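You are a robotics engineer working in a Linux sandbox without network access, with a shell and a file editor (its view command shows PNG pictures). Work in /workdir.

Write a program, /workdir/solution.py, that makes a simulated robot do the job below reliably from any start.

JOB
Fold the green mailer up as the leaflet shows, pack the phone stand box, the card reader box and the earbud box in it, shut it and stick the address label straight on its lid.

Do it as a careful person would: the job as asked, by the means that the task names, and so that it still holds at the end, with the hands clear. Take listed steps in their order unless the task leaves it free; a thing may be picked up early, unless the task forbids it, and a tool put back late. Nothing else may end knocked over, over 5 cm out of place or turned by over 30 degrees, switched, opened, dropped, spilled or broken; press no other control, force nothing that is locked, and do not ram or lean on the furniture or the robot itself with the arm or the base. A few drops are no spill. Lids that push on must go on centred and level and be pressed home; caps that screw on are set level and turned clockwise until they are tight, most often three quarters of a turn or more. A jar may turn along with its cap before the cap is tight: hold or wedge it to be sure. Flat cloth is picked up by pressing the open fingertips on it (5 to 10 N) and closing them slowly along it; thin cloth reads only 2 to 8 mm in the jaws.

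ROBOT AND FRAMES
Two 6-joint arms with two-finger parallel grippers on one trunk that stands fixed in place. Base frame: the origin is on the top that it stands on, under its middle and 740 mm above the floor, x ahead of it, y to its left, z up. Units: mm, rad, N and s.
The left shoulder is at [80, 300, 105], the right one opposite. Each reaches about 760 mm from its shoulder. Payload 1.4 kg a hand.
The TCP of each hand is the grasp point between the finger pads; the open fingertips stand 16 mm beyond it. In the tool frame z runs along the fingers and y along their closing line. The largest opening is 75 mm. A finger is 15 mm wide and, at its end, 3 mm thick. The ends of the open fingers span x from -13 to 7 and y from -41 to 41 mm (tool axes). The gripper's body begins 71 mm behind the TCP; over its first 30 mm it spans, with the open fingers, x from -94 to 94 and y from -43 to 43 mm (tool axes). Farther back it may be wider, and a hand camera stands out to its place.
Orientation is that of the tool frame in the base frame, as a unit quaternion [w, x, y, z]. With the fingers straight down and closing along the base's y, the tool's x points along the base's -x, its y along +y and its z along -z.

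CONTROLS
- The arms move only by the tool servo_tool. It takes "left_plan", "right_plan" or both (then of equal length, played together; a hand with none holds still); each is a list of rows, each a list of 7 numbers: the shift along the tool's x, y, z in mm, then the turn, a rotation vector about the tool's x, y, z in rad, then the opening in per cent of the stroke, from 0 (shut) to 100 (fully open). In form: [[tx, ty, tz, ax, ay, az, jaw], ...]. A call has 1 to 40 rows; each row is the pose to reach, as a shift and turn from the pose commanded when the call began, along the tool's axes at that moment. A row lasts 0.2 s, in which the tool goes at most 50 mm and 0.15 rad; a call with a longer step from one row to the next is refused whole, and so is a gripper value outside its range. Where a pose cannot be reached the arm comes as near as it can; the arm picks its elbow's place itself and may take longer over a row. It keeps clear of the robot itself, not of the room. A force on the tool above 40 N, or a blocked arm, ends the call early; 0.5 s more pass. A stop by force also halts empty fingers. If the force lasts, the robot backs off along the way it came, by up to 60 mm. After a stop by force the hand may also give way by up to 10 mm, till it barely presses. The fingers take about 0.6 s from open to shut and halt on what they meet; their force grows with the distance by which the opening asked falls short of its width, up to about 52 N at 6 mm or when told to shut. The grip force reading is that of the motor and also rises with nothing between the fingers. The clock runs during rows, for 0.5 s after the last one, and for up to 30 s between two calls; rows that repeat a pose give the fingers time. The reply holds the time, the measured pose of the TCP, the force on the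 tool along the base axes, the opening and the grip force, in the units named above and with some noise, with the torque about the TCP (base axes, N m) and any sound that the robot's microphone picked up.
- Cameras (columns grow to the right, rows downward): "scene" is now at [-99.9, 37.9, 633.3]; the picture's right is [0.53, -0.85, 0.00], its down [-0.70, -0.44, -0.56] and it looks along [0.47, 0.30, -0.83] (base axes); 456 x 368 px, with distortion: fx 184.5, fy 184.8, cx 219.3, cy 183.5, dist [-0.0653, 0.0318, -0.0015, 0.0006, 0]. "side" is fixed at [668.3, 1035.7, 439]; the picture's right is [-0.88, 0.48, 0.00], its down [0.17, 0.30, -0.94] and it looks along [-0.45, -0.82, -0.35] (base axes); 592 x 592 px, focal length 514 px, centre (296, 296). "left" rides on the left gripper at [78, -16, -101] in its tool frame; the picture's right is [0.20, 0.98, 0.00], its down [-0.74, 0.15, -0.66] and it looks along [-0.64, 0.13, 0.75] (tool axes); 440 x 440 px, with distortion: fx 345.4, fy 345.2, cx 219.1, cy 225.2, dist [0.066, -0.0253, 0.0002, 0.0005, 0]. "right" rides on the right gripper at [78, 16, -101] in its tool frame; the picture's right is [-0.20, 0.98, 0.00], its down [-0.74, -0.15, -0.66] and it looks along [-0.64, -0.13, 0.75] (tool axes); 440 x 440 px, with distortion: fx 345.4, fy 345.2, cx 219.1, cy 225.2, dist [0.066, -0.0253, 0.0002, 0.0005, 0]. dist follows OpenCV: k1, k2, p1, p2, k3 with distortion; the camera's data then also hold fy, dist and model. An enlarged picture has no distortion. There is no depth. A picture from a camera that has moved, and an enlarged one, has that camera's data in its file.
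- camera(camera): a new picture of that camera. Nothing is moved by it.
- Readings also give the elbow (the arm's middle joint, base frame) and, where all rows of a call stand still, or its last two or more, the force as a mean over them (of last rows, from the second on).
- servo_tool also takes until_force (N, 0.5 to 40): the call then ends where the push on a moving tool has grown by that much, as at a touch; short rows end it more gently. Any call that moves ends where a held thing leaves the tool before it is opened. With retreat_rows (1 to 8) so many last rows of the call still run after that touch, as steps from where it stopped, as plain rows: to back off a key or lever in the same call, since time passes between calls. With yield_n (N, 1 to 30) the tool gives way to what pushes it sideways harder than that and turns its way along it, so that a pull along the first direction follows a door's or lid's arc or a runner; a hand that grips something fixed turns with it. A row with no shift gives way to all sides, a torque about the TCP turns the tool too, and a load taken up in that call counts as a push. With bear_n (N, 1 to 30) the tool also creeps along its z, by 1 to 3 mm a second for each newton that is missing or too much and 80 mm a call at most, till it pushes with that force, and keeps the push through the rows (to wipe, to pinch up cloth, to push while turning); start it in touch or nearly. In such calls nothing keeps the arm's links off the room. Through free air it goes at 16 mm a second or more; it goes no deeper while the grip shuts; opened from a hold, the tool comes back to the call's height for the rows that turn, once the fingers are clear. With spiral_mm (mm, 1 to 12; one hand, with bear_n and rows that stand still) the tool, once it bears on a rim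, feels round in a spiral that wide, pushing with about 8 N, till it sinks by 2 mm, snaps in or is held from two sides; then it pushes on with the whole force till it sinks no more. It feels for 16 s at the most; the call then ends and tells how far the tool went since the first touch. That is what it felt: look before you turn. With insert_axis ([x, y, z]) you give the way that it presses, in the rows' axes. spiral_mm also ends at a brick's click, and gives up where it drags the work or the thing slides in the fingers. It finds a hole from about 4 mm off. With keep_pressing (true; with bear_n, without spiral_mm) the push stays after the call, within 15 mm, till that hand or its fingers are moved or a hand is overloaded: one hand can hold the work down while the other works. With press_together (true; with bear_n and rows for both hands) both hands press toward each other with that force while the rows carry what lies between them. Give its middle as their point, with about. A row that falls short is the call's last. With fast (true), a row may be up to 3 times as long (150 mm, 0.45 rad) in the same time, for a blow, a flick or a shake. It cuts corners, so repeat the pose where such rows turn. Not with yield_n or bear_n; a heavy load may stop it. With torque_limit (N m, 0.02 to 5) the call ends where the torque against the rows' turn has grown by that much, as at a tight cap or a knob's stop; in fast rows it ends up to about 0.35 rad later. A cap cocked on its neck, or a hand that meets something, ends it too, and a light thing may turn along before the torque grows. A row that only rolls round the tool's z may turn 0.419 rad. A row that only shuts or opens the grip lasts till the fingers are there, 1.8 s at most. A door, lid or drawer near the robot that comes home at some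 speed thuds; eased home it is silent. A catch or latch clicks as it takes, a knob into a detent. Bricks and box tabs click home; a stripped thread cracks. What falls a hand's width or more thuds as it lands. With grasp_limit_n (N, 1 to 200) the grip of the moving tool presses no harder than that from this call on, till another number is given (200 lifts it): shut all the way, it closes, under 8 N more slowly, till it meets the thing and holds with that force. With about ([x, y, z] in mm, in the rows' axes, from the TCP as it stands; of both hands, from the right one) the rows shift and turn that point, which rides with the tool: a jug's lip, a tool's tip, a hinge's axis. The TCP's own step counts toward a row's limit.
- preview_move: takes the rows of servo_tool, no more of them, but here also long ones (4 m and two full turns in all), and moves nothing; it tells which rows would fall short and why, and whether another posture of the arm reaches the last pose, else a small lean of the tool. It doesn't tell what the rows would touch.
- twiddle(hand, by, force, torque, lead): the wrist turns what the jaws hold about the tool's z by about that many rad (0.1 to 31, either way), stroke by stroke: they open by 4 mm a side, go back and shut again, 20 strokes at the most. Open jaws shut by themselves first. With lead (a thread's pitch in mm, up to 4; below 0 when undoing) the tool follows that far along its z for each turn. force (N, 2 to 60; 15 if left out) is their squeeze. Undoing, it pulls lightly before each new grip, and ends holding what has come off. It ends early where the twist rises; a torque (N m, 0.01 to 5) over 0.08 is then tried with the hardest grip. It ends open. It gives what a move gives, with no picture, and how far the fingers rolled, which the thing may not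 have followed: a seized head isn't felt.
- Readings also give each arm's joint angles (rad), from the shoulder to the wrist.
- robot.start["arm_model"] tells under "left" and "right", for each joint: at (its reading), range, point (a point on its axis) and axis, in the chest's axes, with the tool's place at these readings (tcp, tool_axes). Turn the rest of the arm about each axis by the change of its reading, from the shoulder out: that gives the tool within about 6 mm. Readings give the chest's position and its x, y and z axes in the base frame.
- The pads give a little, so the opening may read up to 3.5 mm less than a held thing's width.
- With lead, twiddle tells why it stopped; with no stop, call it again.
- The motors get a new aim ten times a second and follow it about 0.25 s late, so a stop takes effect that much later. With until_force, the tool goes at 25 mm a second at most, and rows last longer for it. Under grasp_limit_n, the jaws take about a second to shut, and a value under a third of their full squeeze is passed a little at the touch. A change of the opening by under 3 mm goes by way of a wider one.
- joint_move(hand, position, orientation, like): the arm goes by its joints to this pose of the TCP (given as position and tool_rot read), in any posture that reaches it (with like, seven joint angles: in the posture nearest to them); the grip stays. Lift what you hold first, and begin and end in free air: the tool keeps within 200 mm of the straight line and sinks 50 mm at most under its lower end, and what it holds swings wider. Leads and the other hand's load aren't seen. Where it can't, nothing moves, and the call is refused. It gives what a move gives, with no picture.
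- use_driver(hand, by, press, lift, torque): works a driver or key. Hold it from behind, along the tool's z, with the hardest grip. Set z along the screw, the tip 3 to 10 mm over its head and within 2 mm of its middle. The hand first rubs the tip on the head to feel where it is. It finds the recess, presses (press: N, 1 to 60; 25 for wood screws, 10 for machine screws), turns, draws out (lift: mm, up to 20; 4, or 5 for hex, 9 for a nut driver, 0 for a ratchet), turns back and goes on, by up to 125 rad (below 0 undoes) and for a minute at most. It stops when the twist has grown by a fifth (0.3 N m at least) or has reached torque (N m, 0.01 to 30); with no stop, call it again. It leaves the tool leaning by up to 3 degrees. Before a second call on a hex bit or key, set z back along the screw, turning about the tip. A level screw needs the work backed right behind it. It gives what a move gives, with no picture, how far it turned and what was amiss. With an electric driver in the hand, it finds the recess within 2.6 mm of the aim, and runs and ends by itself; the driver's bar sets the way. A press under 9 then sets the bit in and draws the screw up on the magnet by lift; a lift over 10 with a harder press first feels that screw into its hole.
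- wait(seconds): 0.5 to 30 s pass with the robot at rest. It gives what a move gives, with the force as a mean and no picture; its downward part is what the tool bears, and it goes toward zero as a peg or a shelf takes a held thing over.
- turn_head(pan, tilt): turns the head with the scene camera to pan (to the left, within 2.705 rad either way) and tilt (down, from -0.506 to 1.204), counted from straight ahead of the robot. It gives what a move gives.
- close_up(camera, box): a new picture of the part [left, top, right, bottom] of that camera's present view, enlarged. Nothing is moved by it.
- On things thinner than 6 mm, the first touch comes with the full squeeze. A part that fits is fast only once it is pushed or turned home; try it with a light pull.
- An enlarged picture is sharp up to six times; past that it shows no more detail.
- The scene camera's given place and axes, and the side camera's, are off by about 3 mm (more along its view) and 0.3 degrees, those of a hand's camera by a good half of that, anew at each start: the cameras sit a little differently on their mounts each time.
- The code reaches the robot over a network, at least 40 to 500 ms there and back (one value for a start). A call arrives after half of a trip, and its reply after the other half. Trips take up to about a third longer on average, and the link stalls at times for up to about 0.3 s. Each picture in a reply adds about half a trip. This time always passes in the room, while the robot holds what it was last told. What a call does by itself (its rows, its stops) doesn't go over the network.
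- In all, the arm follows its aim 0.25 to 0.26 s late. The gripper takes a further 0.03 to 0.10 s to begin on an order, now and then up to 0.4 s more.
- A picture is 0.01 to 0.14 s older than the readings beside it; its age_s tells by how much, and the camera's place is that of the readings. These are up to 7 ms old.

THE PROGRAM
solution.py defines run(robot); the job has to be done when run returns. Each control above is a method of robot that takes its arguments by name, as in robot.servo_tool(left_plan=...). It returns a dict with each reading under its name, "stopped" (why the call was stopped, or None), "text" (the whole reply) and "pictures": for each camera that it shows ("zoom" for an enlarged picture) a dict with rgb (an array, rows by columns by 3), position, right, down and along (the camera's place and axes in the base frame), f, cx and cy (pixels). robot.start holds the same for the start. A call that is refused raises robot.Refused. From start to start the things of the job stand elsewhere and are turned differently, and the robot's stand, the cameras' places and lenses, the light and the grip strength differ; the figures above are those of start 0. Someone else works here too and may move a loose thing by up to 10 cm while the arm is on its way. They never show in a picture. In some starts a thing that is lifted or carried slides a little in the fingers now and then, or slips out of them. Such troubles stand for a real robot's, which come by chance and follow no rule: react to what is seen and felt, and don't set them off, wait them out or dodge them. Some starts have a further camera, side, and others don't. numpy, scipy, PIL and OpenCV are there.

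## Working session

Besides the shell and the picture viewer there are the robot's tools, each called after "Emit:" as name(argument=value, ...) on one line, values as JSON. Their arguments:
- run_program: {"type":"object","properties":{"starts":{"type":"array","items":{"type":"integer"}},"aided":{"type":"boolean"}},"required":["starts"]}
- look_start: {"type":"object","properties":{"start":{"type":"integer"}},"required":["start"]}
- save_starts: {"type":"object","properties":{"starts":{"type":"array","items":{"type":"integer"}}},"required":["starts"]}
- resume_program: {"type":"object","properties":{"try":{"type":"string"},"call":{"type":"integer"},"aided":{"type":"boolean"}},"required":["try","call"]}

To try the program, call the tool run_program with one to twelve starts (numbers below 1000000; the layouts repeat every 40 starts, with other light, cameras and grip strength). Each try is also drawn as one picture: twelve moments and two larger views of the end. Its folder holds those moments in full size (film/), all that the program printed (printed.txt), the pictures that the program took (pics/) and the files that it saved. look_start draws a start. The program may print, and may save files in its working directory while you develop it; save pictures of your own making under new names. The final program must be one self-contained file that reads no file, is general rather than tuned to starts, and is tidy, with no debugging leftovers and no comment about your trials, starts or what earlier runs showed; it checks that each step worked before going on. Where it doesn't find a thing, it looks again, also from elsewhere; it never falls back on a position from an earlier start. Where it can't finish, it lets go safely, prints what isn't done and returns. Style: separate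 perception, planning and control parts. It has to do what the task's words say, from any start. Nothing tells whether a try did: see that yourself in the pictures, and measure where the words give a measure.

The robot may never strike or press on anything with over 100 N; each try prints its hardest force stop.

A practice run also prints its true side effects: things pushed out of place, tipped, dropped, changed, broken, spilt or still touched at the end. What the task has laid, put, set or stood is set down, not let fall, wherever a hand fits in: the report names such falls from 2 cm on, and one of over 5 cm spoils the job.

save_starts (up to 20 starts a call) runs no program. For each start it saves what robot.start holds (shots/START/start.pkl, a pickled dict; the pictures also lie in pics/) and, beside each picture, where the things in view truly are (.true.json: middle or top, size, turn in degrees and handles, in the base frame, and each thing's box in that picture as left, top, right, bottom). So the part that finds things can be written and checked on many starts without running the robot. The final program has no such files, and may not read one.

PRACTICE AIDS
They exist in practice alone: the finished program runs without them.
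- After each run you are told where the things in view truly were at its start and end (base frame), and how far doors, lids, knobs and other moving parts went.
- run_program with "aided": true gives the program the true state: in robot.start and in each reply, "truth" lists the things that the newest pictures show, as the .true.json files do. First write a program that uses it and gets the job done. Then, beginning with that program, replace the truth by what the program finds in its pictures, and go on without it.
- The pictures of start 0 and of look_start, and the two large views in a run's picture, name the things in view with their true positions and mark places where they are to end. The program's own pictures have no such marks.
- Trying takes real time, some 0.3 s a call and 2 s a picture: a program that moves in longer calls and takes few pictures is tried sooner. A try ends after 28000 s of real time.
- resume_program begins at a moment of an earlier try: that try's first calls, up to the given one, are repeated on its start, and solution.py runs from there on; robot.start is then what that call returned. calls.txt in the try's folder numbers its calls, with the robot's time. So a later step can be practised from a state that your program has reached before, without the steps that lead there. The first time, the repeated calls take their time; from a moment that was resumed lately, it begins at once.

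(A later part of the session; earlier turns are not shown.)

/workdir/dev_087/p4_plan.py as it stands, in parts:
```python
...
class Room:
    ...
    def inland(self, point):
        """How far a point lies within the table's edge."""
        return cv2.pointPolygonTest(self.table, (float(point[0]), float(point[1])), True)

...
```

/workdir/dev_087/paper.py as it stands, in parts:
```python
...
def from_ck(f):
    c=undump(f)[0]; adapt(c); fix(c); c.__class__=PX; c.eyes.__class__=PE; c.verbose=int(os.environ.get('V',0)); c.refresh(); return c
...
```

```bash
cd /workdir; tail -c +29001 dev/p5_moves.py
```

```text
     return plan
    return None


def plan_crease_back(room, angles):
    def holds(stations, side):
        s, places = -work_side(stations), [(-82, 80), (-82, 50), (-90, 80), (-88, 125), (-88, 150), (-82, 0), (-82, -80), (-88, -140)]
        return hold_down(room, [(x, y * s) for x, y in places], [each for each in stations if each.tag in ("grip", "up")], "back")

    if room_to_rise(room, angles, "back") < 2:
        return None
    for most in (100, 90):
        plan = plan_move(room, lambda side: [from_side(crease_back(angles, room.place, most), s) for s in (1, -1)], holds)
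        if plan:
            return plan
    return None


def plan_ear(room, angles, name):
    s = SIDES[name[-1]]
    return plan_move(room, lambda side: [fold_ear(angles, name)],
                     lambda stations, side: hold_down(room, [(0, 0), (0, -30 * s), (20, -30 * s), (0, -60 * s), (20, -60 * s)], stations))


def plan_side(room, angles, tag, variants):
    """The other hand holds the floor, or the far side wall while that lies flat."""
    s = SIDES[tag]
    far = angles.get("outer" + opposite(tag), 0)
    places = [(x, -y * s) for y in (20, 45, 70) for x in (0, 25)] + [(x, -125 * s) for x in (0, 25) if far < 10]
    return plan_move(room, variants, lambda stations, side: hold_down(room, places, stations))


def plan_curl(room, angles, tag):
    return plan_side(room, angles, tag, lambda side: [curl_side(angles, tag)])


def plan_roll(room, angles, tag):
    """A back wall that leans out keeps its ear too high for the roll, so the other hand stands it up."""
    def variants(side):
        return [roll_side({**angles, "back": 90}, tag)]

    if angles["back"] < 85 and angles["inner" + opposite(tag)] + angles["top" + opposite(tag)] < 150:
        return plan_move(room, variants, lambda stations, side: hold_ear(angles, "back ear" + opposite(tag), stations))
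    return plan_side(room, angles, tag, variants)


def plan_lean_lid(room, angles):
    return plan_move(room, lambda side: [lean_lid(angles, side * along) for along in (75, -75)],
                     lambda stations, side: hold_down(room, [(x, -y * work_side(stations)) for y in (30, 60) for x in (0, 25)], stations))


def plan_wing(room, angles, name, goal=160.0):
    s = SIDES[name[-1]]
    return plan_move(room, lambda side: [fold_wing(angles, name, goal)],
                     lambda stations, side: hold_down(room, [(x, -y * s) for y in (20, 50) for x in (20, 0, 35)], stations))


def plan_bend_tuck(room, angles):
    """The other hand holds the mailer down by the pile in it."""
    return plan_move(room, lambda side: [bend_tuck(angles, s, 106) for s in (1, -1)],
                     lambda stations, side: hold_down(room, [PILE[:2, 3]], stations, "pile"))


def plan_tuck_in(room, angles):
    def variants(side):
        return [tuck_in(angles, finger) for finger in (1, -1)]

    plan = plan_move(room, variants, lambda stations, side: back_stop(stations))
    if not plan and (plan := plan_move(room, variants)):
        plan.cost += GOOD_PLAN
    return plan


SHUT = {"back": 90, "lid": 90, "tuck": 90, "wing+": 92, "wing-": 92}
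LABEL_SPOT = (-1.0, 17.0)  # where the leaflet has the label's middle


def label_source(room):
    """Where the label lies, in the mailer's frame."""
    return inv(room.place) @ room.things["label"].pose @ shift(2 * EZ)


def plan_label(room, angles):
    """Plans to take the label to the shut lid. The other hand holds it down while the first comes free."""
    angles = {**angles, **SHUT}
    targets = [flat_pose(*LABEL_SPOT, yaw, face("lid", angles, (-190, 0))[0][2]) for yaw in (-np.pi / 2, np.pi / 2)]

    def holds(stations, side):
        off = np.sign(apply(stations[-4].pose, (0, 0, TIP))[:2] - LABEL_SPOT)
        return hold_down(room, [LABEL_SPOT - off * xy for xy in ((0, 0), (0, 33), (30, 0), (30, 33))], stations[-4:], "lid")
    return plan_move(room, lambda side: [carry_label(angles, label_source(room), targets, shoulder_on(room, side))], holds)


def plan_dab(room, angles):
    angles = {**angles, **SHUT}
    return plan_move(room, lambda side: [dab_label(angles, face("lid", angles, (-190, 0))[0][2])])


def plan_finish(room, angles):
    """Plans to shut the lid, if it can then be labelled where it is."""
    return plan_label(room, angles) and plan_tuck_in(room, angles)


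def apart(a, b):
    """How far the mailer's parts go between two places, roughly."""
    return np.hypot(*(a - b)[:2, 3]) + 150 * abs(wrap(yaw_of(a) - yaw_of(b)))


def berths(room, angles, liked, planner, rng, effort):
    """Places for the mailer at which a planner succeeds: the liked ones, then others wherever both arms reach, the near and good ones first.

    Boxes may lie there. The planner is asked about so many of those others at the most."""
    bare, poor = room.without(*ITEMS), []

    def free(each):
        return (place for place in sorted(each, key=lambda place: apart(room.place, place)) if bare.card_clearance(place, angles) > 5)

    def littered(place):
        return room.card_clearance(place, angles) < 5

    def rated(each):
        return ((plan.cost, place) for place in each if (plan := planner(room.at(place))))

    def scattered(count):
        spots = rng.uniform((130, -420, -np.pi), (480, 420, np.pi), (count, 3))
        reach = np.array([np.linalg.norm(spots[:, :2] - kin.base[:2], axis=1) for kin in room.kins.values()])
        return free(flat_pose(*spot) for spot in spots[(reach.min(0) > 180) & (reach.max(0) < 770)])

    others = rated(itertools.islice(itertools.chain.from_iterable(map(scattered, (200, 600, 1800, 3600))), effort))
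    for group in itertools.chain(([each] for each in rated(sorted(free(liked), key=littered))), iter(lambda: list(itertools.islice(others, 3)), [])):
        for cost, place in sorted(group, key=lambda each: each[0] + apart(room.place, each[1]) / 250 + littered(each[1])):
            if cost < GOOD_PLAN:
                yield place
            else:
                poor.append((cost, place))
    yield from (place for _, place in sorted(poor, key=lambda each: each[0]))


def mailer_path(room, angles, goal):
    """Places, close together, by which the mailer gets to a goal with its front wall in reach all the way; or None."""
    least, held = min(room.card_clearance(room.place, angles) - 0.5, 2), slide_by_wall(angles, [goal])[3]

    def passable(place):
        held.place = place
        return room.card_clearance(place, angles) >= least and any(np.isfinite(room.rate(hand, held, slice(None))[0]).any() for hand in HANDS)

    def leg(a, b):
        path = [blend(a, b, t) for t in np.linspace(0, 1, 2 + int(apart(a, b) / 35))[1:]]
        return path if all(map(passable, path)) else None

    def options(a):
        ends = [goal] + [shift((x, y, 0)) @ a @ flat_pose(0, 0, yaw) for x, y, yaw in itertools.product((-45, 0, 45), (-45, 0, 45), (-0.35, 0, 0.35))]
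        return [(10 + apart(a, b), b, lambda b=b: leg(a, b)) for b in ends]

    legs = best_first(room.place, options, lambda place: apart(place, goal) - 0.01, 500) if passable(goal) else None
    return legs and [place for each in legs for place in each]


def plan_slide(room, angles, path):
    """Plans to move the mailer as far along a path as one grip allows."""
    for count in sorted({int(np.ceil(share * len(path))) for share in (1, 0.8, 0.62, 0.45, 0.3, 0.15)}, reverse=True):
        plan = plan_move(room, lambda side: [slide_by_wall(angles, path[:count])])
        if plan:
            return plan
    return None


def plan_transfer(room, angles, name, targets, rise=40 * EZ):
    """Plans to put a box down at one of some poses in the base frame."""
    box, back = room.things[name], inv(room.place)

    def variants(side):
        stations = transfer(angles, box.size, back @ box.pose, [back @ T for T in targets], rise)
        stations[3].swing = np.inf
        return [stations]
    return plan_move(room.without(name), variants)


def can_grip(room, angles, name):
    box = room.things[name]
    return bool(plan_move(room.without(name), lambda side: [transfer(angles, box.size, inv(room.place) @ box.pose, [np.eye(4)], EZ)[:3]]))


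def plan_pack(room, angles, name):
    return plan_transfer(room, angles, name, [room.place @ PILE @ flat_pose(0, 0, yaw, room.filled) for yaw in (0, np.pi)], 12 * EX + (78 - room.filled) * EZ)


def lookouts(room, angles, hand, mount, aims, distances, rng, balls=(), count=400):
    """True joint angles, well clear of everything, at which a hand's camera looks down at one of some points."""
    turned = ANY_AXES[rng.integers(len(ANY_AXES), size=5 * count)]
    sight = unit(mount[:3, :3] @ [0, -0.25, 1])
    turned = turned[(turned @ sight)[:, 2] < -0.6][:count]
    spots = mount[:3, 3] + rng.uniform(*distances, (len(turned), 1)) * sight
    T = poses_at(turned, np.asarray(aims)[rng.integers(len(aims), size=len(turned))], spots)
    kin = room.kins[hand]
    q = kin.solve(T)[0]
    q = q[(kin.slack(T) > 0.1) & (np.abs(q[:, 4] - np.pi / 2) < 1.1) & (T[:, 2, 3] > 110)]
    if not len(q):
        return q
    centres = arm_balls(kin, q, FULL)
    return q[np.minimum(clearance(centres, room.solids(angles)), robot_clearance(kin, centres, balls)) >= FAR - 1]


def blank_points(place, angles):
    return np.vstack([apply(T, np.c_[PANELS[name].outline, np.zeros(len(PANELS[name].outline))]) for name, T in panel_poses(place, angles).items()])


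def distance_to_blank(xy, places, angles):
    """How far some points lie from the table that the mailer covers at the nearest of some places."""
    points = np.c_[xy, np.zeros(len(xy))]
    covers = [(solid.corners[:, :2] @ FAN).max(0) for solid in card_solids(IDENTITY, angles).values()]
    return np.min([((apply(inv(place), points)[:, :2] @ FAN) - extents).max(1) for place in places for extents in covers], 0)


def parking(room, angles, ground, name, places):
    """Poses on bare table where a box is out of the way of a blank at some places."""
    box, xy = room.things[name], np.column_stack(grid(np.arange(75, 700, 25), np.arange(-750, 751, 25)))
    away = distance_to_blank(xy, places, angles) - box.radius
    free = np.min([np.linalg.norm(xy - thing.middle[:2], axis=1) - thing.radius for thing in room.things.values() if thing is not box], 0, initial=1e3)
    way = np.linalg.norm(xy - box.middle[:2], axis=1)
    cost = way / 400 + 4 * np.exp(-away / 35) + unhandiness(room, xy)
    cost[(ground.room_at(xy) < box.radius + 5) | (free < box.radius + 25) | (away < BERTH + 3) | (way < 30)] = np.inf
    return [flat_pose(*xy[i], yaw) for i in np.argsort(cost)[:30:3] if np.isfinite(cost[i]) for yaw in np.arange(4) * np.pi / 4]


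def unhandiness(room, xy):
    """How badly some points lie for the hands."""
    reach = np.array([np.linalg.norm(xy - kin.base[:2], axis=1) - 310 for kin in room.kins.values()])
    return np.maximum(reach / 120, -reach / 100).min(0) ** 4 + 4 * np.exp((100 - np.linalg.norm(xy, axis=1)) / 40)


def shifts(*lengths):
    length, bearing = grid(lengths, np.radians(np.arange(0, 360, 20)))
    return length[:, None] * np.c_[np.cos(bearing), np.sin(bearing), 0 * bearing]


def plan_drag(room, angles, name, places):
    """Plans to draw a box towards a handier spot or, if it can be gripped as it is, away from the blank at some places."""
    box, rest, ways = room.things[name], room.without(name), np.vstack([np.zeros(3), shifts(50, 90, 130)])
    ends = (box.middle + ways)[:, :2]
    cost = np.log(0.3 + unhandiness(room, ends)) + np.linalg.norm(ways, axis=1) / 400
    if can_grip(room, angles, name):
        cost += np.maximum(BERTH + 15 + box.radius - distance_to_blank(ends, places, angles), 0) / 15
        cost[cost > cost[0] - 0.3] = np.inf
    cost[0], least = np.inf, min(rest.standing_room(angles, box) - 1, 8)
    for way in ways[[i for i in np.argsort(cost)[:25] if np.isfinite(cost[i])]]:
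        if all(rest.standing_room(angles, Box(shift(way * t) @ box.pose, box.size)) > least for t in (0.2, 0.4, 0.6, 0.8, 1)):
            plan = plan_move(room, lambda side: [drag(room, angles, name, way)])
            if plan:
                return plan
    return None


def plan_drag_blank(room, angles):
    """Plans to draw the flat blank a short way, to where its front wall can be pinched up. It may push a box along."""
    bare = room.without(*ITEMS)
    least = min(bare.card_clearance(room.place, {}) - 0.5, 4)
    for way in sorted(shifts(45, 60, 80, 110), key=lambda way: np.linalg.norm(way) + 0.3 * np.linalg.norm((shift(way) @ room.place - FLAT_PLACES[0])[:3, 3])):
        path = [shift(way * t) @ room.place for t in np.linspace(0, 1, 5)]
        if (room_to_rise(bare.at(path[-1]), angles, "front") > 10 and all(bare.card_clearance(place, {}) >= least for place in path)
                and plan_pinch(bare.at(path[-1]), angles, "front")):
            plan = plan_move(room, lambda side: [drag_blank(angles, path)])
            if plan:
                return plan
    return None
```

```bash
cd /workdir; cat > dev/t90.py <<'E'
from paper import *
import glob
for f in sorted(glob.glob('/workdir/runs/08[67]_start*/ck_survey*')):
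    c=from_ck(f); r=c.room
    def edge(y):
        xs=[x for x in range(200,900,2) if r.inland((x,y))>0]
        return max(xs) if xs else None
    print(f.split('/')[3], [edge(y) for y in (-400,-200,0,200,400)])
E
sh /tmp/py t90.py; grep -n "DONE lift_inner-" -A14 runs/086_start41/log.txt | cut -c1-150
```

```text
086_start40 [None, 456, 458, 458, 460]
086_start41 [None, 454, 454, 454, 454]
086_start42 [400, 406, 406, 406, 406]
086_start44 [406, 406, 406, 406, 406]
086_start49 [400, 406, 406, 406, 406]
086_start53 [298, 502, 702, 898, 898]
086_start63 [400, 406, 406, 406, 406]
086_start66 [686, 686, 686, 686, 686]
086_start67 [394, 406, 406, 406, 406]
086_start70 [402, 406, 406, 406, 406]
086_start71 [400, 406, 406, 406, 406]
086_start78 [510, 510, 510, 510, 510]
087_start43 [400, 406, 406, 406, 406]
087_start47 [None, 462, 462, 462, 462]
087_start48 [404, 406, 406, 406, 406]
087_start50 [400, 406, 406, 406, 406]
087_start52 [448, 462, 462, 460, 460]
087_start54 [None, 462, 462, 462, 462]
087_start59 [408, 414, 414, 414, 412]
087_start62 [400, 408, 410, 412, 412]
087_start63 [400, 406, 406, 406, 404]
087_start70 [402, 406, 406, 406, 406]
087_start77 [294, 494, 694, 894, 898]
087_start78 [510, 510, 510, 510, 510]
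70:DONE lift_inner- call 359 t=560 cpu=16 [348.  22.] -20 front=67 inner-=15
71-PLAN left 0.7 b0 d66 -> b61 d32 
72-   see21 left True 39/39 err [ 0 -2] -0.5 t0 0.1s
73-   see22 scene True 286/308 err [ 0 -2] -0.4 t0 0.1s
74-  near [  6 208  15] e [ 1  0 -1] f0 l0.0 w73.4 g0 [-2 -1 -1] M[-1  1] y0 t0 
75-  feel 0.7
76-  down [  5 208   5] e [ 0  0 -1] f0 l3.6 w64.4 g8 [-1  3 16] M[0 3] y0 t0 inner+=4
77-  down [  3 206   2] e [-2 -2 -3] f0 l-0.4 w64.5 g8 [-4  3 16] M[0 3] y0 t0 
78-  down [  5 209   4] e [ 0  1 -1] f0 l1.6 w61.4 g10 [-1  2 13] M[0 3] y0 t0 
79-  down [  4 189  29] e [ -1 -18  24] f0 l54.9 w58.0 g9 [ 1  7 12] M[-1  1] y0 t0 top+=4 inner+=52
80-   see23 left True 55/56 err [ 2 -1] -0.2 t0 0.1s
81-   see24 scene True 293/319 err [ 1 -1] -0.2 t0 0.1s
82-DONE lift_inner+ call 378 t=593 cpu=17 [348.  22.] -20 front=67 inner+=24 inner-=15
83-PLAN right 0.3 b90 d78 -> b90 d78 
84-   see25 right True 93/100 err [ 0 -1] -0.2 t0 0.1s
```

```bash
cd /workdir; cat dev/p6_work.py
```

```text
# ----------------------------------------------------------------------------
# Control, part 2: carrying out plans
# ----------------------------------------------------------------------------

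SQUEEZE = 13
PALM = (7, 0, -71)


class Hands:
    """Takes the hands through free air and along the stations of a plan."""

    def __init__(self, arms, eyes):
        self.arms, self.eyes = arms, eyes
        self.room = Room({hand: arms[hand].kin for hand in HANDS}, np.eye(4), {})
        self.angles = {}
        self.rng = np.random.default_rng(0)
        self.holder = self.carrier = self.holding = None
        self.failures = 0  # of the step at hand

    def refresh(self):
        self.room.place, self.room.things, self.angles = self.eyes.place, self.eyes.solids(), self.eyes.angles

    def expect(self, *args, **more):
        self.eyes.expect(*args, **more)
        self.refresh()

    def glance(self, hand):
        """Lines a hand up with the mailer by its own camera, and by the head's if that shows too little."""
        was, seen = self.room.place, self.eyes.track(self.eyes.hand_view(hand))
        if not seen or self.eyes.belief.met.sum() < 45:
            seen = self.eyes.track(self.eyes.head_view(apply(was, (-50, 0, 40)), 230)) or seen
        self.refresh()
        if not seen:
            raise Trouble("the mailer is not seen as it should be")
        distance, turn = gap(was, self.room.place)
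        if distance + 150 * turn > 25:
            raise Trouble("the mailer has moved")

    def balls(self, hand):
        arm = self.arms[hand]
        return coarse(arm_balls(arm.kin, arm.true_q, arm.opening))

    def check(self, why):
        if why:
            raise Trouble(why)

    def way(self, hand, start, goal, openings, solids, balls, load=None):
        """Rows that lead through free air from some true joint angles to others, or None."""
        kin = self.arms[hand].kin
        way = route(kin, start, goal, openings, solids, balls, self.rng, self.room.caution, load)
        return way and [(stop - kin.departure(stop - kin.errors[:6]), np.zeros(6), jaw if load is None else 0) for stop, jaw in way]

    def travel(self, *orders):
        if not self.try_travel(*orders):
            raise Trouble("there is no free way for the hands")

    def try_travel(self, *orders):
        """Takes the first of some orders for which the ways are free, if any; each is a list of hand, true joint angles and opening."""
        solids = self.room.solids(self.angles)
        for legs in orders:
            now, ways = {hand: (self.arms[hand].true_q, self.arms[hand].opening) for hand in HANDS}, []
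            for hand, q, opening in legs:
                balls = coarse(arm_balls(self.arms[other(hand)].kin, *now[other(hand)]))
                ways.append({hand: self.way(hand, now[hand][0], q, (now[hand][1], opening), solids, [balls])})
                now[hand] = q, opening
                if not ways[-1][hand]:
                    self.room.barred.append((hand, q))
                    break
            else:
                for way in ways:
                    self.pass_along(way, grasp_limit_n=200)
                return True
        return False

    def pass_along(self, way, **options):
        """Runs a way through free air, and sees that the hand ends where it leads."""
        self.check(self.arms.play(way, **options))
        for hand, rows in way.items():
            if self.arms[hand].regain():
                self.check(self.arms.play({hand: rows[-1:] * 2}))

    def leg(self, hand, station):
        return hand, self.arms[hand].kin.solve(self.room.place @ station.pose)[0], station.opening

    def legs_aside(self, hand, balls):
        """The leg that takes a hand clear of some balls, if it is not."""
        arm = self.arms[hand]
        if ball_clearance(arm_balls(arm.kin, arm.true_q[None], arm.opening), balls)[0] > 25:
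            return []
        q = np.column_stack([*grid(np.linspace(-1.6, 0.6, 12), (-0.2, 0.1, 0.4), (0.9, 1.3), (0.6, 1.1), [np.pi / 2], [0.0])])
        centres = arm_balls(arm.kin, q, arm.opening)
        free = np.minimum(clearance(centres, self.room.solids(self.angles)) * 3 - 35, robot_clearance(arm.kin, centres, [*balls, self.balls(other(hand))]))
        return [(hand, q[np.argmin(np.abs(q - arm.true_q) @ [3, 1, 1, 1, 1, 1] - free)], arm.jaw)]

    def make_way(self, hand, balls):
        self.travel(self.legs_aside(hand, balls))

    def passage(self, leg):
        """The balls that an arm passes through on the straight way to a leg's end, with room to spare."""
        arm = self.arms[leg[0]]
        return coarse(arm_balls(arm.kin, np.linspace(arm.true_q, leg[1], 6), arm.opening)) + [0, 0, 0, 15]

    def prepare(self, plan, force=PRESS):
        """Brings the hands to the start of a plan, the holder pressing."""
        work, idle = self.leg(plan.hand, plan.stations[0]), other(plan.hand)
        if plan.holder:
            hold = self.leg(idle, plan.holder[-1])
            self.travel(self.legs_aside(plan.hand, [self.passage(hold)]) + [hold, work], self.legs_aside(idle, [self.passage(work)]) + [work, hold])
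            self.glance(idle)
            self.hold(idle, plan.holder, force)
        else:
            moving = [card_balls(s.place, s.angles) for s in plan.stations if s.place is not None]
            self.travel(self.legs_aside(idle, [self.passage(work), self.room.sweep(plan.hand, plan.stations), *moving]) + [work])

    def goal(self, station, force=NO_FORCE, opening=None):
        return Goal(self.room.place_at(station) @ station.pose, station.opening if opening is None else opening, force, station.spot)

    def hold(self, hand, stations, force=PRESS):
        """Presses the mailer down, backs it or takes it by an ear."""
        if stations[-2].tag == "stop":
            self.step(hand, [self.goal(stations[-2])], step=6)
            force = 0.0
        elif stations[-2].tag == "astride":
            self.take_hold(hand, stations[-2], stations[-3], "ear")
            self.carrier, force = None, 0.0
        else:
            self.press(hand, self.room.place @ stations[-2].pose, force)
        self.holder, self.holding = hand, force
        self.trace(hand, stations[0], 0, 0)

    def let_go(self):
        hand, self.holder = self.holder, None
        if hand and self.arms[hand].opening > 0.8:
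            self.arms.move({hand: [Goal(), Goal(opening=30), Goal(self.arms[hand].aim @ shift(-45 * EZ))]}, step=15)
        elif hand:
            self.arms.move({hand: [Goal(force=-EZ * self.holding / 3), Goal(shift(14 * EZ) @ self.arms[hand].aim)]}, step=15)

    def take_hold(self, hand, astride, grip, what):
        """Goes astride a panel and shuts the fingers on it."""
        self.follow(hand, [astride])
        self.carrier = hand
        self.step(hand, [self.goal(grip, opening=8), self.goal(grip, opening=0)], step=2, hold=3, grasp_limit_n=200)
        if self.arms[hand].opening > 5:
            self.step(hand, [Goal(opening=0)], hold=3)
        self.trace(hand, grip, 0, 0)
        if not 0.8 < self.arms[hand].opening < 8:
            raise Trouble(f"the {what} was not gripped")

    def come_free(self):
        """After trouble: lets go of the mailer where it is and draws the hands back along their fingers."""
        self.let_go()
        hand, self.carrier = self.carrier, None
        if hand:
            self.arms.move({hand: [Goal(opening=45)]}, hold=3, grasp_limit_n=200)
        for hand in HANDS:
            arm = self.arms[hand]
            if arm.tip[2] < 75:
                self.arms.move({hand: [Goal(shift(-60 * arm.aim[:3, 2]) @ arm.aim)]}, step=12)

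    def try_step(self, hand, goals, **options):
        """Moves the working hand; the holding hand leans against its push. Returns None, or why the move ended early."""
        paths = {hand: goals}
        if self.holder:
            paths[self.holder] = [Goal(force=-EZ * self.holding - 0.5 * goal.force * [1, 1, 0]) for goal in goals]
        return self.arms.move(paths, **options)

    def step(self, hand, goals, **options):
        self.check(self.try_step(hand, goals, **options))

    def follow(self, hand, stations, most=18.0):
        """Goes along stations, pushing as hard as it takes where they say so. Returns that force and what it lacks, mm."""
        arm, effort, lag = self.arms[hand], 0.0, 0.0
        for station in stations:
            if station.push is None:
                effort = 0.0
                self.step(hand, [self.goal(station)], step=12 if station.touch and station.tag != "near" else 25)
                if station.tag == "near":
                    self.glance(hand)
                    self.step(hand, [self.goal(station)])
                    self.arms.settle([hand])
                self.trace(hand, station, effort, 0)
                continue
            push, effort = self.room.place[:3, :3] @ station.push, max(effort, 3.0 * bool(station.grip and station.push[2] > 0.2))
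            for _ in range(4 if station is stations[-1] else 2):
                goal = self.goal(station, effort * push)
                self.step(hand, [goal], step=10)
                lag = (apply(goal.pose, station.spot) - apply(arm.pose, station.spot)) @ push
                self.trace(hand, station, effort, lag)
                if abs(lag) > 1:
                    effort = np.clip(effort + 0.9 * lag / max(push @ arm.softness(station.spot) @ push, 0.8), 0, most)
                if abs(lag) < (1.5 if station is stations[-1] else 6):
                    break
        return effort, lag

    def trace(self, hand, station, effort, lag):
        pass

    def press(self, hand, T, force, spot=(1, 0, TIP)):
        """Sets the tool down at about a pose and presses there. Gives the pose at the height that it was found."""
        self.step(hand, [Goal(shift(4 * EZ) @ T), Goal(shift(-5 * EZ) @ T)], step=4, hold=1)
        height = (apply(self.arms[hand].pose, spot) - apply(T, spot))[2]
        self.trace(hand, Station(T[None], 0, {}, spot=spot, tag="feel"), force, height)
        T = shift(height * EZ) @ T
        self.step(hand, [Goal(T, force=-force * t * EZ, spot=spot) for t in (0.6, 1)])
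        return T

    def transfer(self, plan, name):
        """Carries a box from where the hand's camera finds it. Gives the pose in which it was set down."""
        hand, arm = plan.hand, self.arms[plan.hand]
        above, take, lifted, over, near, put, off = plan.stations
        place = self.room.place
        self.prepare(plan)
        source, box = self.find_again(hand, name) @ place, self.room.things[name]
        held, solids = inv(source @ take.pose), self.room.solids(self.angles)
        del solids[name]
        ends = arm.kin.solve(np.array([source @ lifted.pose, place @ over.pose]))[0]
        way = self.way(hand, *ends, [box.size[1]] * 2, solids, [self.balls(other(hand))], apply(held, box.corners))
        if not way:
            raise Trouble(f"there is no free way for the {name}")

        def still_held():
            if arm.opening < box.size[1] - 5:
                raise Trouble(f"the {name} slipped from the hand")

        self.step(hand, [Goal(shift(22 * EZ) @ source @ take.pose)])
        self.arms.settle([hand], tolerance=2)
        self.step(hand, [Goal(source @ take.pose)], step=12)
        self.step(hand, [Goal(opening=0)], hold=2, grasp_limit_n=35)
        if abs(arm.opening - box.size[1]) > 5:
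            self.step(hand, [Goal(opening=take.opening), Goal(source @ above.pose)], grasp_limit_n=200)
            raise Trouble(f"the {name} was missed")
        self.arms.move({hand: [Goal(source @ lifted.pose)]})
        still_held()
        self.arms.play({hand: way})
        still_held()
        self.arms.move({hand: [Goal(place @ over.pose), Goal(place @ near.pose)]}, step=20)
        still_held()
        self.arms.settle([hand])
        self.arms.move({hand: [Goal(place @ put.pose)]}, step=10)
        self.step(hand, [Goal(opening=put.opening)], hold=1, grasp_limit_n=200)
        self.step(hand, [Goal(place @ off.pose)], step=15)
        return place @ put.pose @ held @ box.pose

    def find_again(self, hand, name):
        """Finds a box with a hand's camera. Gives how it lies moved from where it was thought to be."""
        was = flat_pose(*self.eyes.belief[name])
        found = self.eyes.find_box(self.eyes.hand_view(hand), name)
        self.refresh()
        now = flat_pose(*self.eyes.belief[name])
        if not found or np.dot(gap(was, now), (1, 60)) > 30:
            raise Trouble(f"the {name} is not where it was")
        return now @ inv(was)

    def draw_along(self, hand, poses, force):
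        """Presses the fingertips on a thing at the first of some poses and draws it along the others."""
        self.step(hand, [Goal(shift(12 * EZ) @ poses[0])])
        self.arms.settle([hand], tolerance=2)
        found, pull = self.press(hand, poses[0], force) @ inv(poses[0]), 3 * unit((poses[-1] - poses[0])[:3, 3])
        self.step(hand, [Goal(found @ T, force=pull - force * EZ) for T in poses[1:]], step=12, hold=1)
        self.step(hand, [Goal(found @ poses[-1]), Goal(shift(25 * EZ) @ found @ poses[-1])], step=12)

    def drag(self, plan, name):
        """Draws a box along with the fingertips on its top."""
        _, *along, off = plan.stations
        self.prepare(plan)
        start = shift(apply(self.find_again(plan.hand, name), self.room.things[name].middle) - self.room.things[name].middle) @ self.room.place
        self.draw_along(plan.hand, [start @ each.pose for each in along], 7)
        self.eyes.belief.put(name, [*off.things[name].pose[:2, 3], yaw_of(off.things[name].pose)], [12, 12, 0.3])

    def drag_blank(self, plan):
        self.prepare(plan)
        self.draw_along(plan.hand, [self.goal(each).pose for each in plan.stations[1:-1]], 7)
        self.expect(place=plan.stations[-1].place, slip=12)

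    def take_wall(self, plan):
        """Grips the front wall, which stands it upright."""
        hand, (above, astride, grip) = plan.hand, plan.stations[:3]
        self.prepare(Plan(0, hand, plan.stations))
        self.glance(hand)
        self.take_hold(hand, astride, grip, "front wall")

    def free_wall(self, plan, grip, off, above):
        self.step(plan.hand, [self.goal(grip, opening=8), self.goal(off)], step=2)
        self.step(plan.hand, [self.goal(above)])
        self.carrier = None

    def carry(self, hand, stations):
        self.step(hand, [self.goal(s, opening=0) for s in stations], step=14, turn=0.06, holding=True)
        self.trace(hand, stations[-1], 0, 0)

    def slide(self, plan):
        """Moves the mailer by its front wall."""
        self.take_wall(plan)
        self.carry(plan.hand, plan.stations[3:-2])
        self.arms.settle([plan.hand], tolerance=2)
        self.free_wall(plan, *plan.stations[-3:])
        self.expect({"front": min(self.angles["front"] + 9, 90)}, 7, plan.stations[-1].place, slip=4)

    def bend_front(self, plan, seconds):
        """Folds the front wall far over in the fingers and holds it so, that it may stay upright."""
        self.take_wall(plan)
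        over, hand = plan.stations[3:-2], plan.hand
        self.carry(hand, over[:-1])
        self.arms.settle([hand], tries=2)
        self.arms.wait(seconds)
        self.trace(hand, over[-2], 0, 0)
        self.carry(hand, over[-2::-1] + over[-1:])
        self.free_wall(plan, *plan.stations[-3:])
        self.expect({"front": 90, "front ear+": -18, "front ear-": -18}, 8, slip=4)

    def crease_back(self, plan, seconds):
        """Lifts the floor by the front wall while the other hand pins the back wall to the table."""
        hand, place = plan.hand, self.room.place
        self.take_wall(plan)
        self.room.place, self.angles = place, plan.stations[2].angles
        self.travel([self.leg(other(hand), plan.holder[-1])])
        self.hold(other(hand), plan.holder)
        up, down = ([s for s in plan.stations if s.tag == tag] for tag in ("up", "down"))
        self.carry(hand, up)
        self.arms.wait(seconds)
        self.trace(hand, up[-1], 0, 0)
        self.carry(hand, down[:1])
        self.let_go()
        self.room.place, self.angles = down[0].place, down[0].angles
        self.make_way(other(hand), [self.room.sweep(hand, down), *[card_balls(s.place, s.angles) for s in down]])
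        self.room.place = place
        self.carry(hand, down[1:])
        self.free_wall(plan, *plan.stations[-3:])
        self.expect({"back": down[0].angles["back"]}, 10, slip=6)

    def pinch(self, plan, name, wanted):
        """Pinches a flap up, again and again till it should rest at the angle wanted."""
        hand, arm = plan.hand, self.arms[plan.hand]
        self.prepare(plan)
        _, near, _, down, *lift = plan.stations
        self.follow(hand, [near])
        first, length = -1 if lift[-1].pose[2, 1] > 0 else 1, FLAPS[name][0]
        axis, most = self.room.place[:3, :3] @ PANELS[name].axis, np.degrees(gap(down.pose, lift[-1].pose)[1])
        nudge = (0, 3, 5, -2)[self.failures % 4] * outward(name)
        T, corners = self.room.place @ shift(nudge) @ down.pose, tip_corners(down.opening, first)
        inner = corners[apply(T, corners)[:, 2] < apply(T, corners)[:, 2].min() + 1].mean(0)
        middle = inner * [1, 0, 1]
        seated = self.press(hand, turn_about(apply(T, inner), -axis * CARD / down.opening) @ T, PRESS, middle)
        seated = turn_about(apply(seated, middle), axis * (rotvec(arm.pose[:3, :3] @ seated[:3, :3].T) @ axis)) @ seated
        rest, held = self.angles.get(name, 0) + self.angles.get("top" + name[-1], 0), True
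        pivot = by_crease = apply(seated, inner)

        def rolled(angle, width, opening=None, share=1.0, press=PRESS):
            """The hand rolled about the inner fingertip, which bears that share more of the push than the outer one."""
            spot = inner + first * (width - down.opening) / 2 * EY
            T = turn_about(pivot, axis * np.radians(angle)) @ seated
            return Goal(shift(pivot - apply(T, spot)) @ T, opening, -press * EZ, middle + (spot - middle) * share)

        def holds(goals, squeeze, **options):
            why = self.arms.move({hand: goals}, turn=0.1, grasp_limit_n=squeeze, **options)
            if why: print("   ", why[:90])
            self.trace(hand, down, 0, np.degrees(rotvec(arm.pose[:3, :3] @ seated[:3, :3].T) @ axis))
            return not why and arm.opening > (42 if rest < 10 else 8)

        for _ in range(4):
            reach, flat, roll = length * np.cos(np.radians(rest)), rest < 10, 3
            held = holds([rolled(3 * t, reach + 3, 0, t) for t in [0, 0, 0, *np.linspace(0, 1, 28 if flat else 6)]], 7)
            if held and flat:
                held = holds([rolled(a, arm.opening, share=t) for a, t in ((1.5, 0.5), (0, 0), (-1, -0.3))], 7, hold=3)
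                pivot = pivot * EZ + apply(arm.pose, inner + first * (arm.opening + 2 - down.opening) / 2 * EY) * [1, 1, 0]
                held = held and holds([rolled(a, arm.opening + 2, share=t) for a, t in ((-1, -0.3), (-1, -0.3), (0, 0.3), (1, 1))], SQUEEZE)
            if held:
                roll = most
                held = holds([rolled(a, arm.opening + 2) for a in np.linspace(4, most, 13)], SQUEEZE if flat else 11, hold=6)
            if held:
                rest = max(rest, rest_after(most - 10 + np.degrees(np.arccos(min((arm.opening + 5.5) / length, 1)))))
            self.arms.move({hand: [rolled(roll, FULL, FULL, press=PRESS / 2), rolled(3, FULL, press=0)]}, step=6, turn=0.1, grasp_limit_n=200)
            if not held or rest >= wanted:
                break
            pivot = by_crease - 2 * self.room.place[:3, :3] @ outward(name)
            self.step(hand, [Goal(shift(5 * EZ) @ arm.aim), Goal(shift(5 * EZ) @ rolled(3, FULL).pose), rolled(0, FULL, share=0, press=0)])
        self.step(hand, [Goal(shift(-65 * arm.aim[:3, 2]) @ arm.aim)], step=12)
        self.expect({name: rest}, 8 if held else 30, slip=4)

    def fold(self, plan, seconds, name, rest):
        """Pushes a panel along a plan, holds it there for a while, and eases it back to where it rests."""
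        self.prepare(plan)
        effort, lag = self.follow(plan.hand, plan.stations[1:])
        if seconds:
            self.arms.wait(seconds)
        self.trace(plan.hand, plan.stations[-1], effort, lag)
        pushes = [s for s in plan.stations if s.push is not None][::-1]
        last = next((s for s in pushes if s.angles[name] < rest - 5), pushes[-1])
        back = pushes[1:pushes.index(last) + 1]
        R = self.room.place[:3, :3]
        goals = [self.goal(s, R @ s.push * effort * 0.7 * max(0, s.angles[name] - rest) / (pushes[0].angles[name] - rest)) for s in back]
        self.step(plan.hand, goals + [Goal(shift(-8 * R @ last.push) @ self.room.place @ last.pose)], step=14)
        self.let_go()
        self.expect({name: rest}, 10, slip=4)

    def lean_lid(self, plan):
        hand, stations = plan.hand, plan.stations
        self.prepare(plan)
        self.follow(hand, stations)
        self.arms.wait(4)
        self.trace(hand, stations[-1], 0, 0)
        self.step(hand, [self.goal(station) for station in stations[-2::-1]], step=10)
        self.let_go()
        self.expect({"lid": -9}, 8, slip=4)

    def bend_tuck(self, plan, seconds):
        """Creases the tuck flap in the fingers."""
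        hand, (above, astride, grip, *bending, loose, off) = plan.hand, plan.stations
        self.prepare(plan, 15)
        self.glance(hand)
        self.take_hold(hand, astride, grip, "tuck flap")
        self.carry(hand, bending[:4])
        self.arms.wait(seconds)
        self.carry(hand, bending[4:])
        self.step(hand, [self.goal(loose)], hold=1)
        self.step(hand, [self.goal(off)])
        self.carrier = None
        self.let_go()
        self.expect({name: off.angles.get(name, 0) for name in ("lid", "tuck")}, 8, slip=4)

    def tuck_in(self, plan, seconds):
        """Shuts the lid with the tuck flap inside the front wall, and holds it shut for a while."""
        hand, (near, *led, shut, off) = plan.hand, plan.stations
        self.prepare(plan)
        self.follow(hand, [near])
        for station in led:
            force = -EZ * np.interp(station.angles["lid"], (0, 12, 42, 71), (2, 5, 4, 1))
            self.step(hand, [self.goal(station, force)], step=8, turn=0.08)
            if station is led[4]:
                self.arms.wait(seconds)
            self.trace(hand, station, 0, 0)
        self.step(hand, [self.goal(shut), self.goal(shut, -4 * EZ), self.goal(shut, -12 * EZ)], step=6, hold=2)
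        self.arms.wait(seconds)
        self.trace(hand, shut, 0, 0)
        self.step(hand, [self.goal(shut), self.goal(off)], step=8)
        if self.holder:
            self.holder = None
            self.step(other(hand), [self.goal(plan.holder[-1])], step=9)
        self.expect({name: SHUT[name] for name in ("back", "lid", "tuck")}, 5, slip=6 if plan.holder else 15)

    def take_label(self, plan):
        """Peels the label off the feeder. Tells whether it came."""
        hand, arm, source = plan.hand, self.arms[plan.hand], self.room.place @ label_source(self.room)
        self.prepare(Plan(0, hand, plan.stations))
        self.eyes.fit(self.eyes.hand_view(hand), "label")
        self.refresh()
        for station in plan.stations[:5]:
            station.pose = label_source(self.room) @ inv(source) @ self.room.place @ station.pose
        above, under, take, peeling, peeled = plan.stations[:5]
        self.step(hand, [self.goal(above)])
        self.arms.settle([hand])
        self.step(hand, [self.goal(under)], step=10)
        self.arms.settle([hand])
        self.step(hand, [self.goal(take, opening=16), self.goal(take)], step=3, hold=3, grasp_limit_n=200)
        self.trace(hand, take, 0, 0)
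        self.step(hand, [self.goal(peeling)], step=3, hold=2)
        self.trace(hand, peeling, 0, 0)
        if apply(arm.aim, (0, 0, TIP))[2] - arm.tip[2] > 10:
            self.step(hand, [self.goal(take), self.goal(under), self.goal(above)], step=5)
            return False
        self.step(hand, [self.goal(peeled)], step=8)
        self.trace(hand, peeled, 0, 0)
        return True

    def lay_label(self, plan):
        """Lays the label on the lid, and draws the finger from under it while the other hand holds it down."""
        hand, arm, (over, *laying, loose, drawn, off) = plan.hand, self.arms[plan.hand], plan.stations[5:]
        leg = self.leg(hand, over)
        load = apply(inv(plan.stations[2].pose) @ label_source(self.room), [(x, y, z) for x, y in rectangle(110, 102) for z in (0, -50)])
        self.make_way(other(hand), [self.room.sweep(hand, [over, *laying]), self.passage(leg) + [0, 0, 0, 50]])
        way = self.way(hand, arm.true_q, leg[1], (0, 0), self.room.solids(self.angles), [self.balls(other(hand))], load)
        if not way:
            raise Trouble("there is no free way for the label")
        self.check(self.arms.play({hand: way}))
        self.step(hand, [self.goal(laying[0])])
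        self.arms.settle([hand])
        self.trace(hand, over, 0, 0)
        for station in laying[1:]:
            self.step(hand, [self.goal(station)], step=5)
            self.trace(hand, station, 0, 0)
        self.travel([self.leg(other(hand), plan.holder[-1])])
        self.hold(other(hand), plan.holder, 10)
        for station in (loose, drawn, off):
            self.step(hand, [self.goal(station)], step=5)
            self.trace(hand, station, 0, 0)
        self.let_go()

    def dab(self, plan):
        """Presses down at one station after the other."""
        hand, (above, *spots) = plan.hand, plan.stations
        self.prepare(plan)
        self.glance(hand)
        place = self.press(hand, self.room.place @ spots[0].pose, 16) @ inv(spots[0].pose)
        goals = [Goal(shift(10 * EZ) @ place @ spots[0].pose)]
        for T in (place @ spot.pose for spot in spots[1:]):
            goals += [Goal(shift(10 * EZ) @ T), Goal(shift(4 * EZ) @ T), Goal(T), *[Goal(T, force=-14 * EZ)] * 4, Goal(T), Goal(shift(10 * EZ) @ T)]
        self.step(hand, goals + [Goal(shift(50 * EZ) @ T)], step=12)

    def seat_tabs(self, hand, T):
        """Presses a rolled wall down with the palm. The fingers hold it shut as lightly as they can, since their friction stalls it."""
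        arm, clicks = self.arms[hand], self.arms.clicks

        def clicked(effort, opening, squeeze=200, hold=7):
            self.try_step(hand, [Goal(T, opening, -effort * EZ, PALM)], step=3, hold=hold, grasp_limit_n=squeeze)
            self.trace(hand, Station((inv(self.room.place) @ T)[None], 0, {}, tag="squeeze"), effort, squeeze)
            return self.arms.clicks > clicks

        for force, squeeze in ((28, 5), (31, 4), (31, 6), (33, 5)):
            effort = 14.0
            if clicked(effort, 17, hold=1):
                return True
            for count in range(8):
                if clicked(effort, 0, squeeze):
                    return True
                if count == 1:
                    self.let_go()
                elif arm.force[2] > force - 2 and count > 1:
                    break
                effort += np.clip(1.5 * (force - arm.force[2]), 4, 12)
            if clicked(effort + 3, 0, squeeze - 1, 25) or clicked(effort + 3, 20):
                return True
        return False

    def roll(self, plan, tag):
        """Rolls an inner wall over and down. Tells whether its tabs clicked."""
        hand, (*rolling, squeeze, loose, off) = plan.hand, plan.stations
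        self.prepare(plan)
        raised = next(i for i, station in enumerate(rolling) if i > 1 and station.angles["outer" + tag] > 75) + 1
        self.follow(hand, rolling[:raised], 5)
        if not self.holding:
            down = plan.holder[0]
            self.holding = down.press
            self.check(self.arms.move({self.holder: [self.goal(down, -share * down.press * EZ, 0) for share in (0.5, 1)]}, step=5, turn=0.06, hold=2))
            self.trace(self.holder, down, 0, 0)
        self.follow(hand, rolling[raised:], 12)
        self.step(hand, [self.goal(squeeze), Goal(opening=0)], step=4, hold=3, grasp_limit_n=14)
        self.trace(hand, squeeze, 0, 0)
        doubled = 4 < self.arms[hand].opening < 22 and gap(self.arms[hand].pose, self.goal(squeeze).pose)[0] < 25
        locked = doubled and self.seat_tabs(hand, shift(-12 * EZ) @ self.goal(squeeze).pose)
        self.step(hand, [Goal(opening=loose.opening), self.goal(loose)], hold=1, grasp_limit_n=200)
        self.step(hand, [self.goal(off)])
        self.let_go()
        shape = side_at(self.angles, tag, *((90, 180) if locked else (60, 100)))
        self.expect({name: angle for name, angle in shape.items() if name[-1] == tag and "wing" not in name}, 2 if locked else 25, slip=6)
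        self.expect({name: max(self.angles[name], 84 if locked else 70) for name in ("front", "back")}, 4 if locked else 10)
        return locked
```

```bash
cd /workdir; for s in 42 44 49 63 67 70 71; do echo == $s; grep -E "DONE (settle_in|lift_inner|lift_back|stand_back)|^(lift|lift_back|stand_back|stand_front):" runs/086_start$s/log.txt | cut -c1-120; done; cat dev/paper.py
```

```text
== 42
lift: the front panel did not stay folded
DONE settle_in call 181 t=327 cpu=14 [347.  26.] -21 front=64
DONE lift_inner- call 200 t=363 cpu=15 [348.  22.] -21 front=65 inner-=25
DONE lift_inner+ call 219 t=397 cpu=15 [347.  17.] -20 front=63 outer+=-2 inner+=26 inner-=24
DONE lift_back call 254 t=509 cpu=18 [349.  20.] -21 front=87 back=43 fe+=-25 inner+=25 fe-=-27 inner-=23
stand_back: right hand out of reach, approached as far as the arm can: row 30 (row 30: the arm would meet the robot's bo
stand_back: right hand out of reach, approached as far as the arm can: row 6 (row 6: the arm would meet the robot's body
stand_back: the front wall was not gripped
stand_back: right hand out of reach, approached as far as the arm can: row 9 (row 9: the arm is stretched; short by 33.0
stand_back: the front wall was not gripped
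== 44
DONE settle_in call 76 t=121 cpu=6 [ 293. -254.] 21 front=69
DONE lift_inner- call 95 t=154 cpu=7 [ 298. -257.] 21 front=69 inner-=21
DONE lift_inner+ call 114 t=196 cpu=8 [ 298. -257.] 21 front=69 inner+=19 inner-=21
DONE lift_back call 185 t=352 cpu=22 [ 375. -115.] -0 front=88 back=46 fe+=-12 be+=2 inner+=25 fe-=-14 inner-=18
stand_back: left hand out of reach, approached as far as the arm can: row 10 (row 10: the arm would meet the robot's bod
stand_back: left hand out of reach, approached as far as the arm can: row 16 (row 16: the arm would meet the robot's bod
stand_back: the front wall was not gripped
stand_back: left hand out of reach, approached as far as the arm can: row 39 (row 39: the arm would meet the robot's bod
DONE stand_back call 241 t=508 cpu=81 [ 329. -116.] -10 front=90 back=20 fe+=-13 inner+=25 fe-=-7 inner-=18
== 49
DONE settle_in call 147 t=241 cpu=9 [345.  25.] -21 front=65
DONE lift_inner- call 166 t=279 cpu=9 [345.  22.] -20 front=65 inner-=22
DONE lift_inner+ call 185 t=312 cpu=10 [343.  18.] -20 front=64 inner+=24 inner-=21
DONE lift_back call 219 t=411 cpu=12 [344.  19.] -19 front=88 back=42 fe+=-24 inner+=24 fe-=-25 inner-=21
DONE stand_back call 314 t=540 cpu=36 [365. -80.] -20 front=91 back=39 fe+=-24 inner+=24 fe-=-26 inner-=22
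== 63
DONE settle_in call 174 t=286 cpu=12 [345.  25.] -21 front=62
DONE lift_inner- call 194 t=334 cpu=13 [348.  29.] -21 front=62 inner-=23
DONE lift_inner+ call 213 t=369 cpu=14 [348.  28.] -21 front=61 inner+=27 inner-=22
DONE lift_back call 246 t=471 cpu=20 [346.  29.] -22 front=89 back=46 fe+=-22 inner+=27 fe-=-24 inner-=22
stand_back: left hand out of reach, approached as far as the arm can: row 1 (row 1: the arm would meet the robot's body;
DONE stand_back call 323 t=646 cpu=56 [365. -80.] -20 front=90 back=85 fe+=-22 inner+=27 fe-=-24 inner-=22
== 67
DONE settle_in call 155 t=282 cpu=10 [350.  23.] -20 front=73
lift: the inner- panel did not stay folded
DONE lift_inner- call 198 t=356 cpu=13 [352.  30.] -19 front=72 inner-=32
DONE lift_inner+ call 214 t=388 cpu=13 [348.  24.] -19 front=72 inner+=26 inner-=31
DONE lift_back call 247 t=488 cpu=16 [345.  25.] -20 front=90 back=40 fe+=-24 inner+=25 fe-=-24 inner-=31
DONE stand_back call 248 t=506 cpu=32 [345.  25.] -20 front=90 back=40 fe+=-24 inner+=25 fe-=-24 inner-=31
== 70
== 71
lift: the front panel did not stay folded
lift: the front panel did not stay folded
DONE settle_in call 240 t=399 cpu=16 [344.  24.] -19 front=50
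DONE lift_inner- call 260 t=439 cpu=18 [342.  15.] -19 front=50 outer-=-2 inner-=24
DONE lift_inner+ call 279 t=473 cpu=19 [341.  12.] -19 front=48 inner+=27 outer-=-2 inner-=23
stand_front: the front wall was not gripped
DONE lift_back call 334 t=599 cpu=25 [358.  20.] -21 front=91 back=40 fe+=-25 inner+=26 fe-=-25 inner-=22
DONE stand_back call 335 t=620 cpu=44 [358.  20.] -21 front=91 back=40 fe+=-25 inner+=26 fe-=-25 inner-=22
"""paper run: planning only. usage: paper.py start|ckfile [firsttag]"""
from lib2 import *
from t72 import label_of
exec(open('/workdir/dev/e.py').read())
W={'w':2.0}
def send(s,rows,**o):
    for h,e in rows.items():
        a=s.arm[h]; a.q_aim,a.give,a.jaw=e[-1]; a.q=a.q_aim.copy(); a.opening=a.jaw if a.jaw>0.5 else W['w']*W.get(h,0)
    W['t']=W.get('t',0)+0.2*len(e)+1
Arm.regain=lambda s:False; Arms.send=send; Arms.wait=lambda s,t:W.__setitem__('t',W.get('t',0)+t); Arms.settle=lambda *a,**k:None
class PE(Eyes):
    def track(s,*a,**k): return True
    fit=find_box=sees_top=track
    Ground.add=lambda *a:None
    hand_view=head_view=whole_view=turn_head=lambda s,*a:None
    doubt=lambda s,n:0
def wrapw(name,w):
    f=getattr(Hands,name)
    def g(s,plan,*a):
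        W['w']=w(s,*a); W[plan.hand]=1; W[other(plan.hand)]=0
        return f(s,plan,*a)
    setattr(Hands,name,g)
_th=Hands.take_hold
def th(s,h,*a): W['w']=2.0; W[h]=1; W[other(h)]=4.5*(a[-1]=='ear'); return _th(s,h,*a)
Hands.take_hold=th
wrapw('transfer',lambda s,n:ITEMS[n].size[1]); wrapw('pinch',lambda s,*a:50); wrapw('take_label',lambda s:0); wrapw('roll',lambda s,t:9); wrapw('fold',lambda s,*a:0); wrapw('drag',lambda s,*a:0)
class PX(X):
    def press(s,h,T,f,spot=None): s.step(h,[Goal(T)]); return T
    def trace(s,*a): pass
    def seat_tabs(s,*a): s.let_go(); s.expect({'back':89,'lid':s.angles['lid']+2}); return True
    def look(s,*a,**k): s.refresh()
    def look_round(s): s.refresh()
    def locate(s,*a): s.refresh()
    def confirm(s,h,least):
        s.expect({n:max(a+6,s.angles[n]) for n,a in least.items()})
        if 'back ear+' in least: s.expect({'back':s.angles['back']-10*(s.angles['back']>60)})
        if least.get('back')==25: s.expect({'back':40})
        for n in least:
            if 'ear' in n: s.expect({n:87})
    def snap(s,*a,**k): pass
    tell=obs=snap
    def shows(s,*a): return not s.failures
    def slide(s,plan): X.slide(s,plan); P=s.room.place; print('    slid',plan.hand,np.round(P[:2,3]),'%.0f'%np.degrees(yaw_of(P)))
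    def fetch(s,n,p):
        a=s.eyes.belief[n]; r=X.fetch(s,n,p); print('    fetch',n[:5],np.round(a[:2]),r,np.round(s.eyes.belief[n][:2])); return r
    def do(s,tag,f,*a,tries=4,go_on=False):
        if tag in s.done or tag=='survey': return
        s.arms.robot=type('R',(),{'Refused':KeyError})
        t=time.time(); s.attempt(f,*a,tries=min(tries,3)); s.done.append(tag); P=s.room.place
        print('DONE',tag,np.round(P[:2,3]),'%.0f'%np.degrees(yaw_of(P)),'cpu %.0f sim %.0f'%(time.time()-t,W.get('t',0)),flush=True)
        s.robot=s.arms.robot=s.eyes.robot=None; dump((s,0,{}),'/tmp/pp/%s_%s.pkl'%(NAME,tag.replace(' ','_')))
        if tag==os.environ.get('LAST'): sys.exit()
    @staticmethod
    def get(robot,v=0): return robot
def from_ck(f):
    c=undump(f)[0]; adapt(c); fix(c); c.__class__=PX; c.eyes.__class__=PE; c.verbose=int(os.environ.get('V',0)); c.refresh(); return c
if __name__=='__main__':
    os.makedirs('/tmp/pp',exist_ok=True); os.chdir('/tmp/pp'); f=sys.argv[1]; NAME=f.split('/')[-2][-7:] if 'runs' in f else f.split('/')[-1].split('_')[0]
    try: main(from_ck(f))
    except Trouble as e: print('FAIL',e)
```

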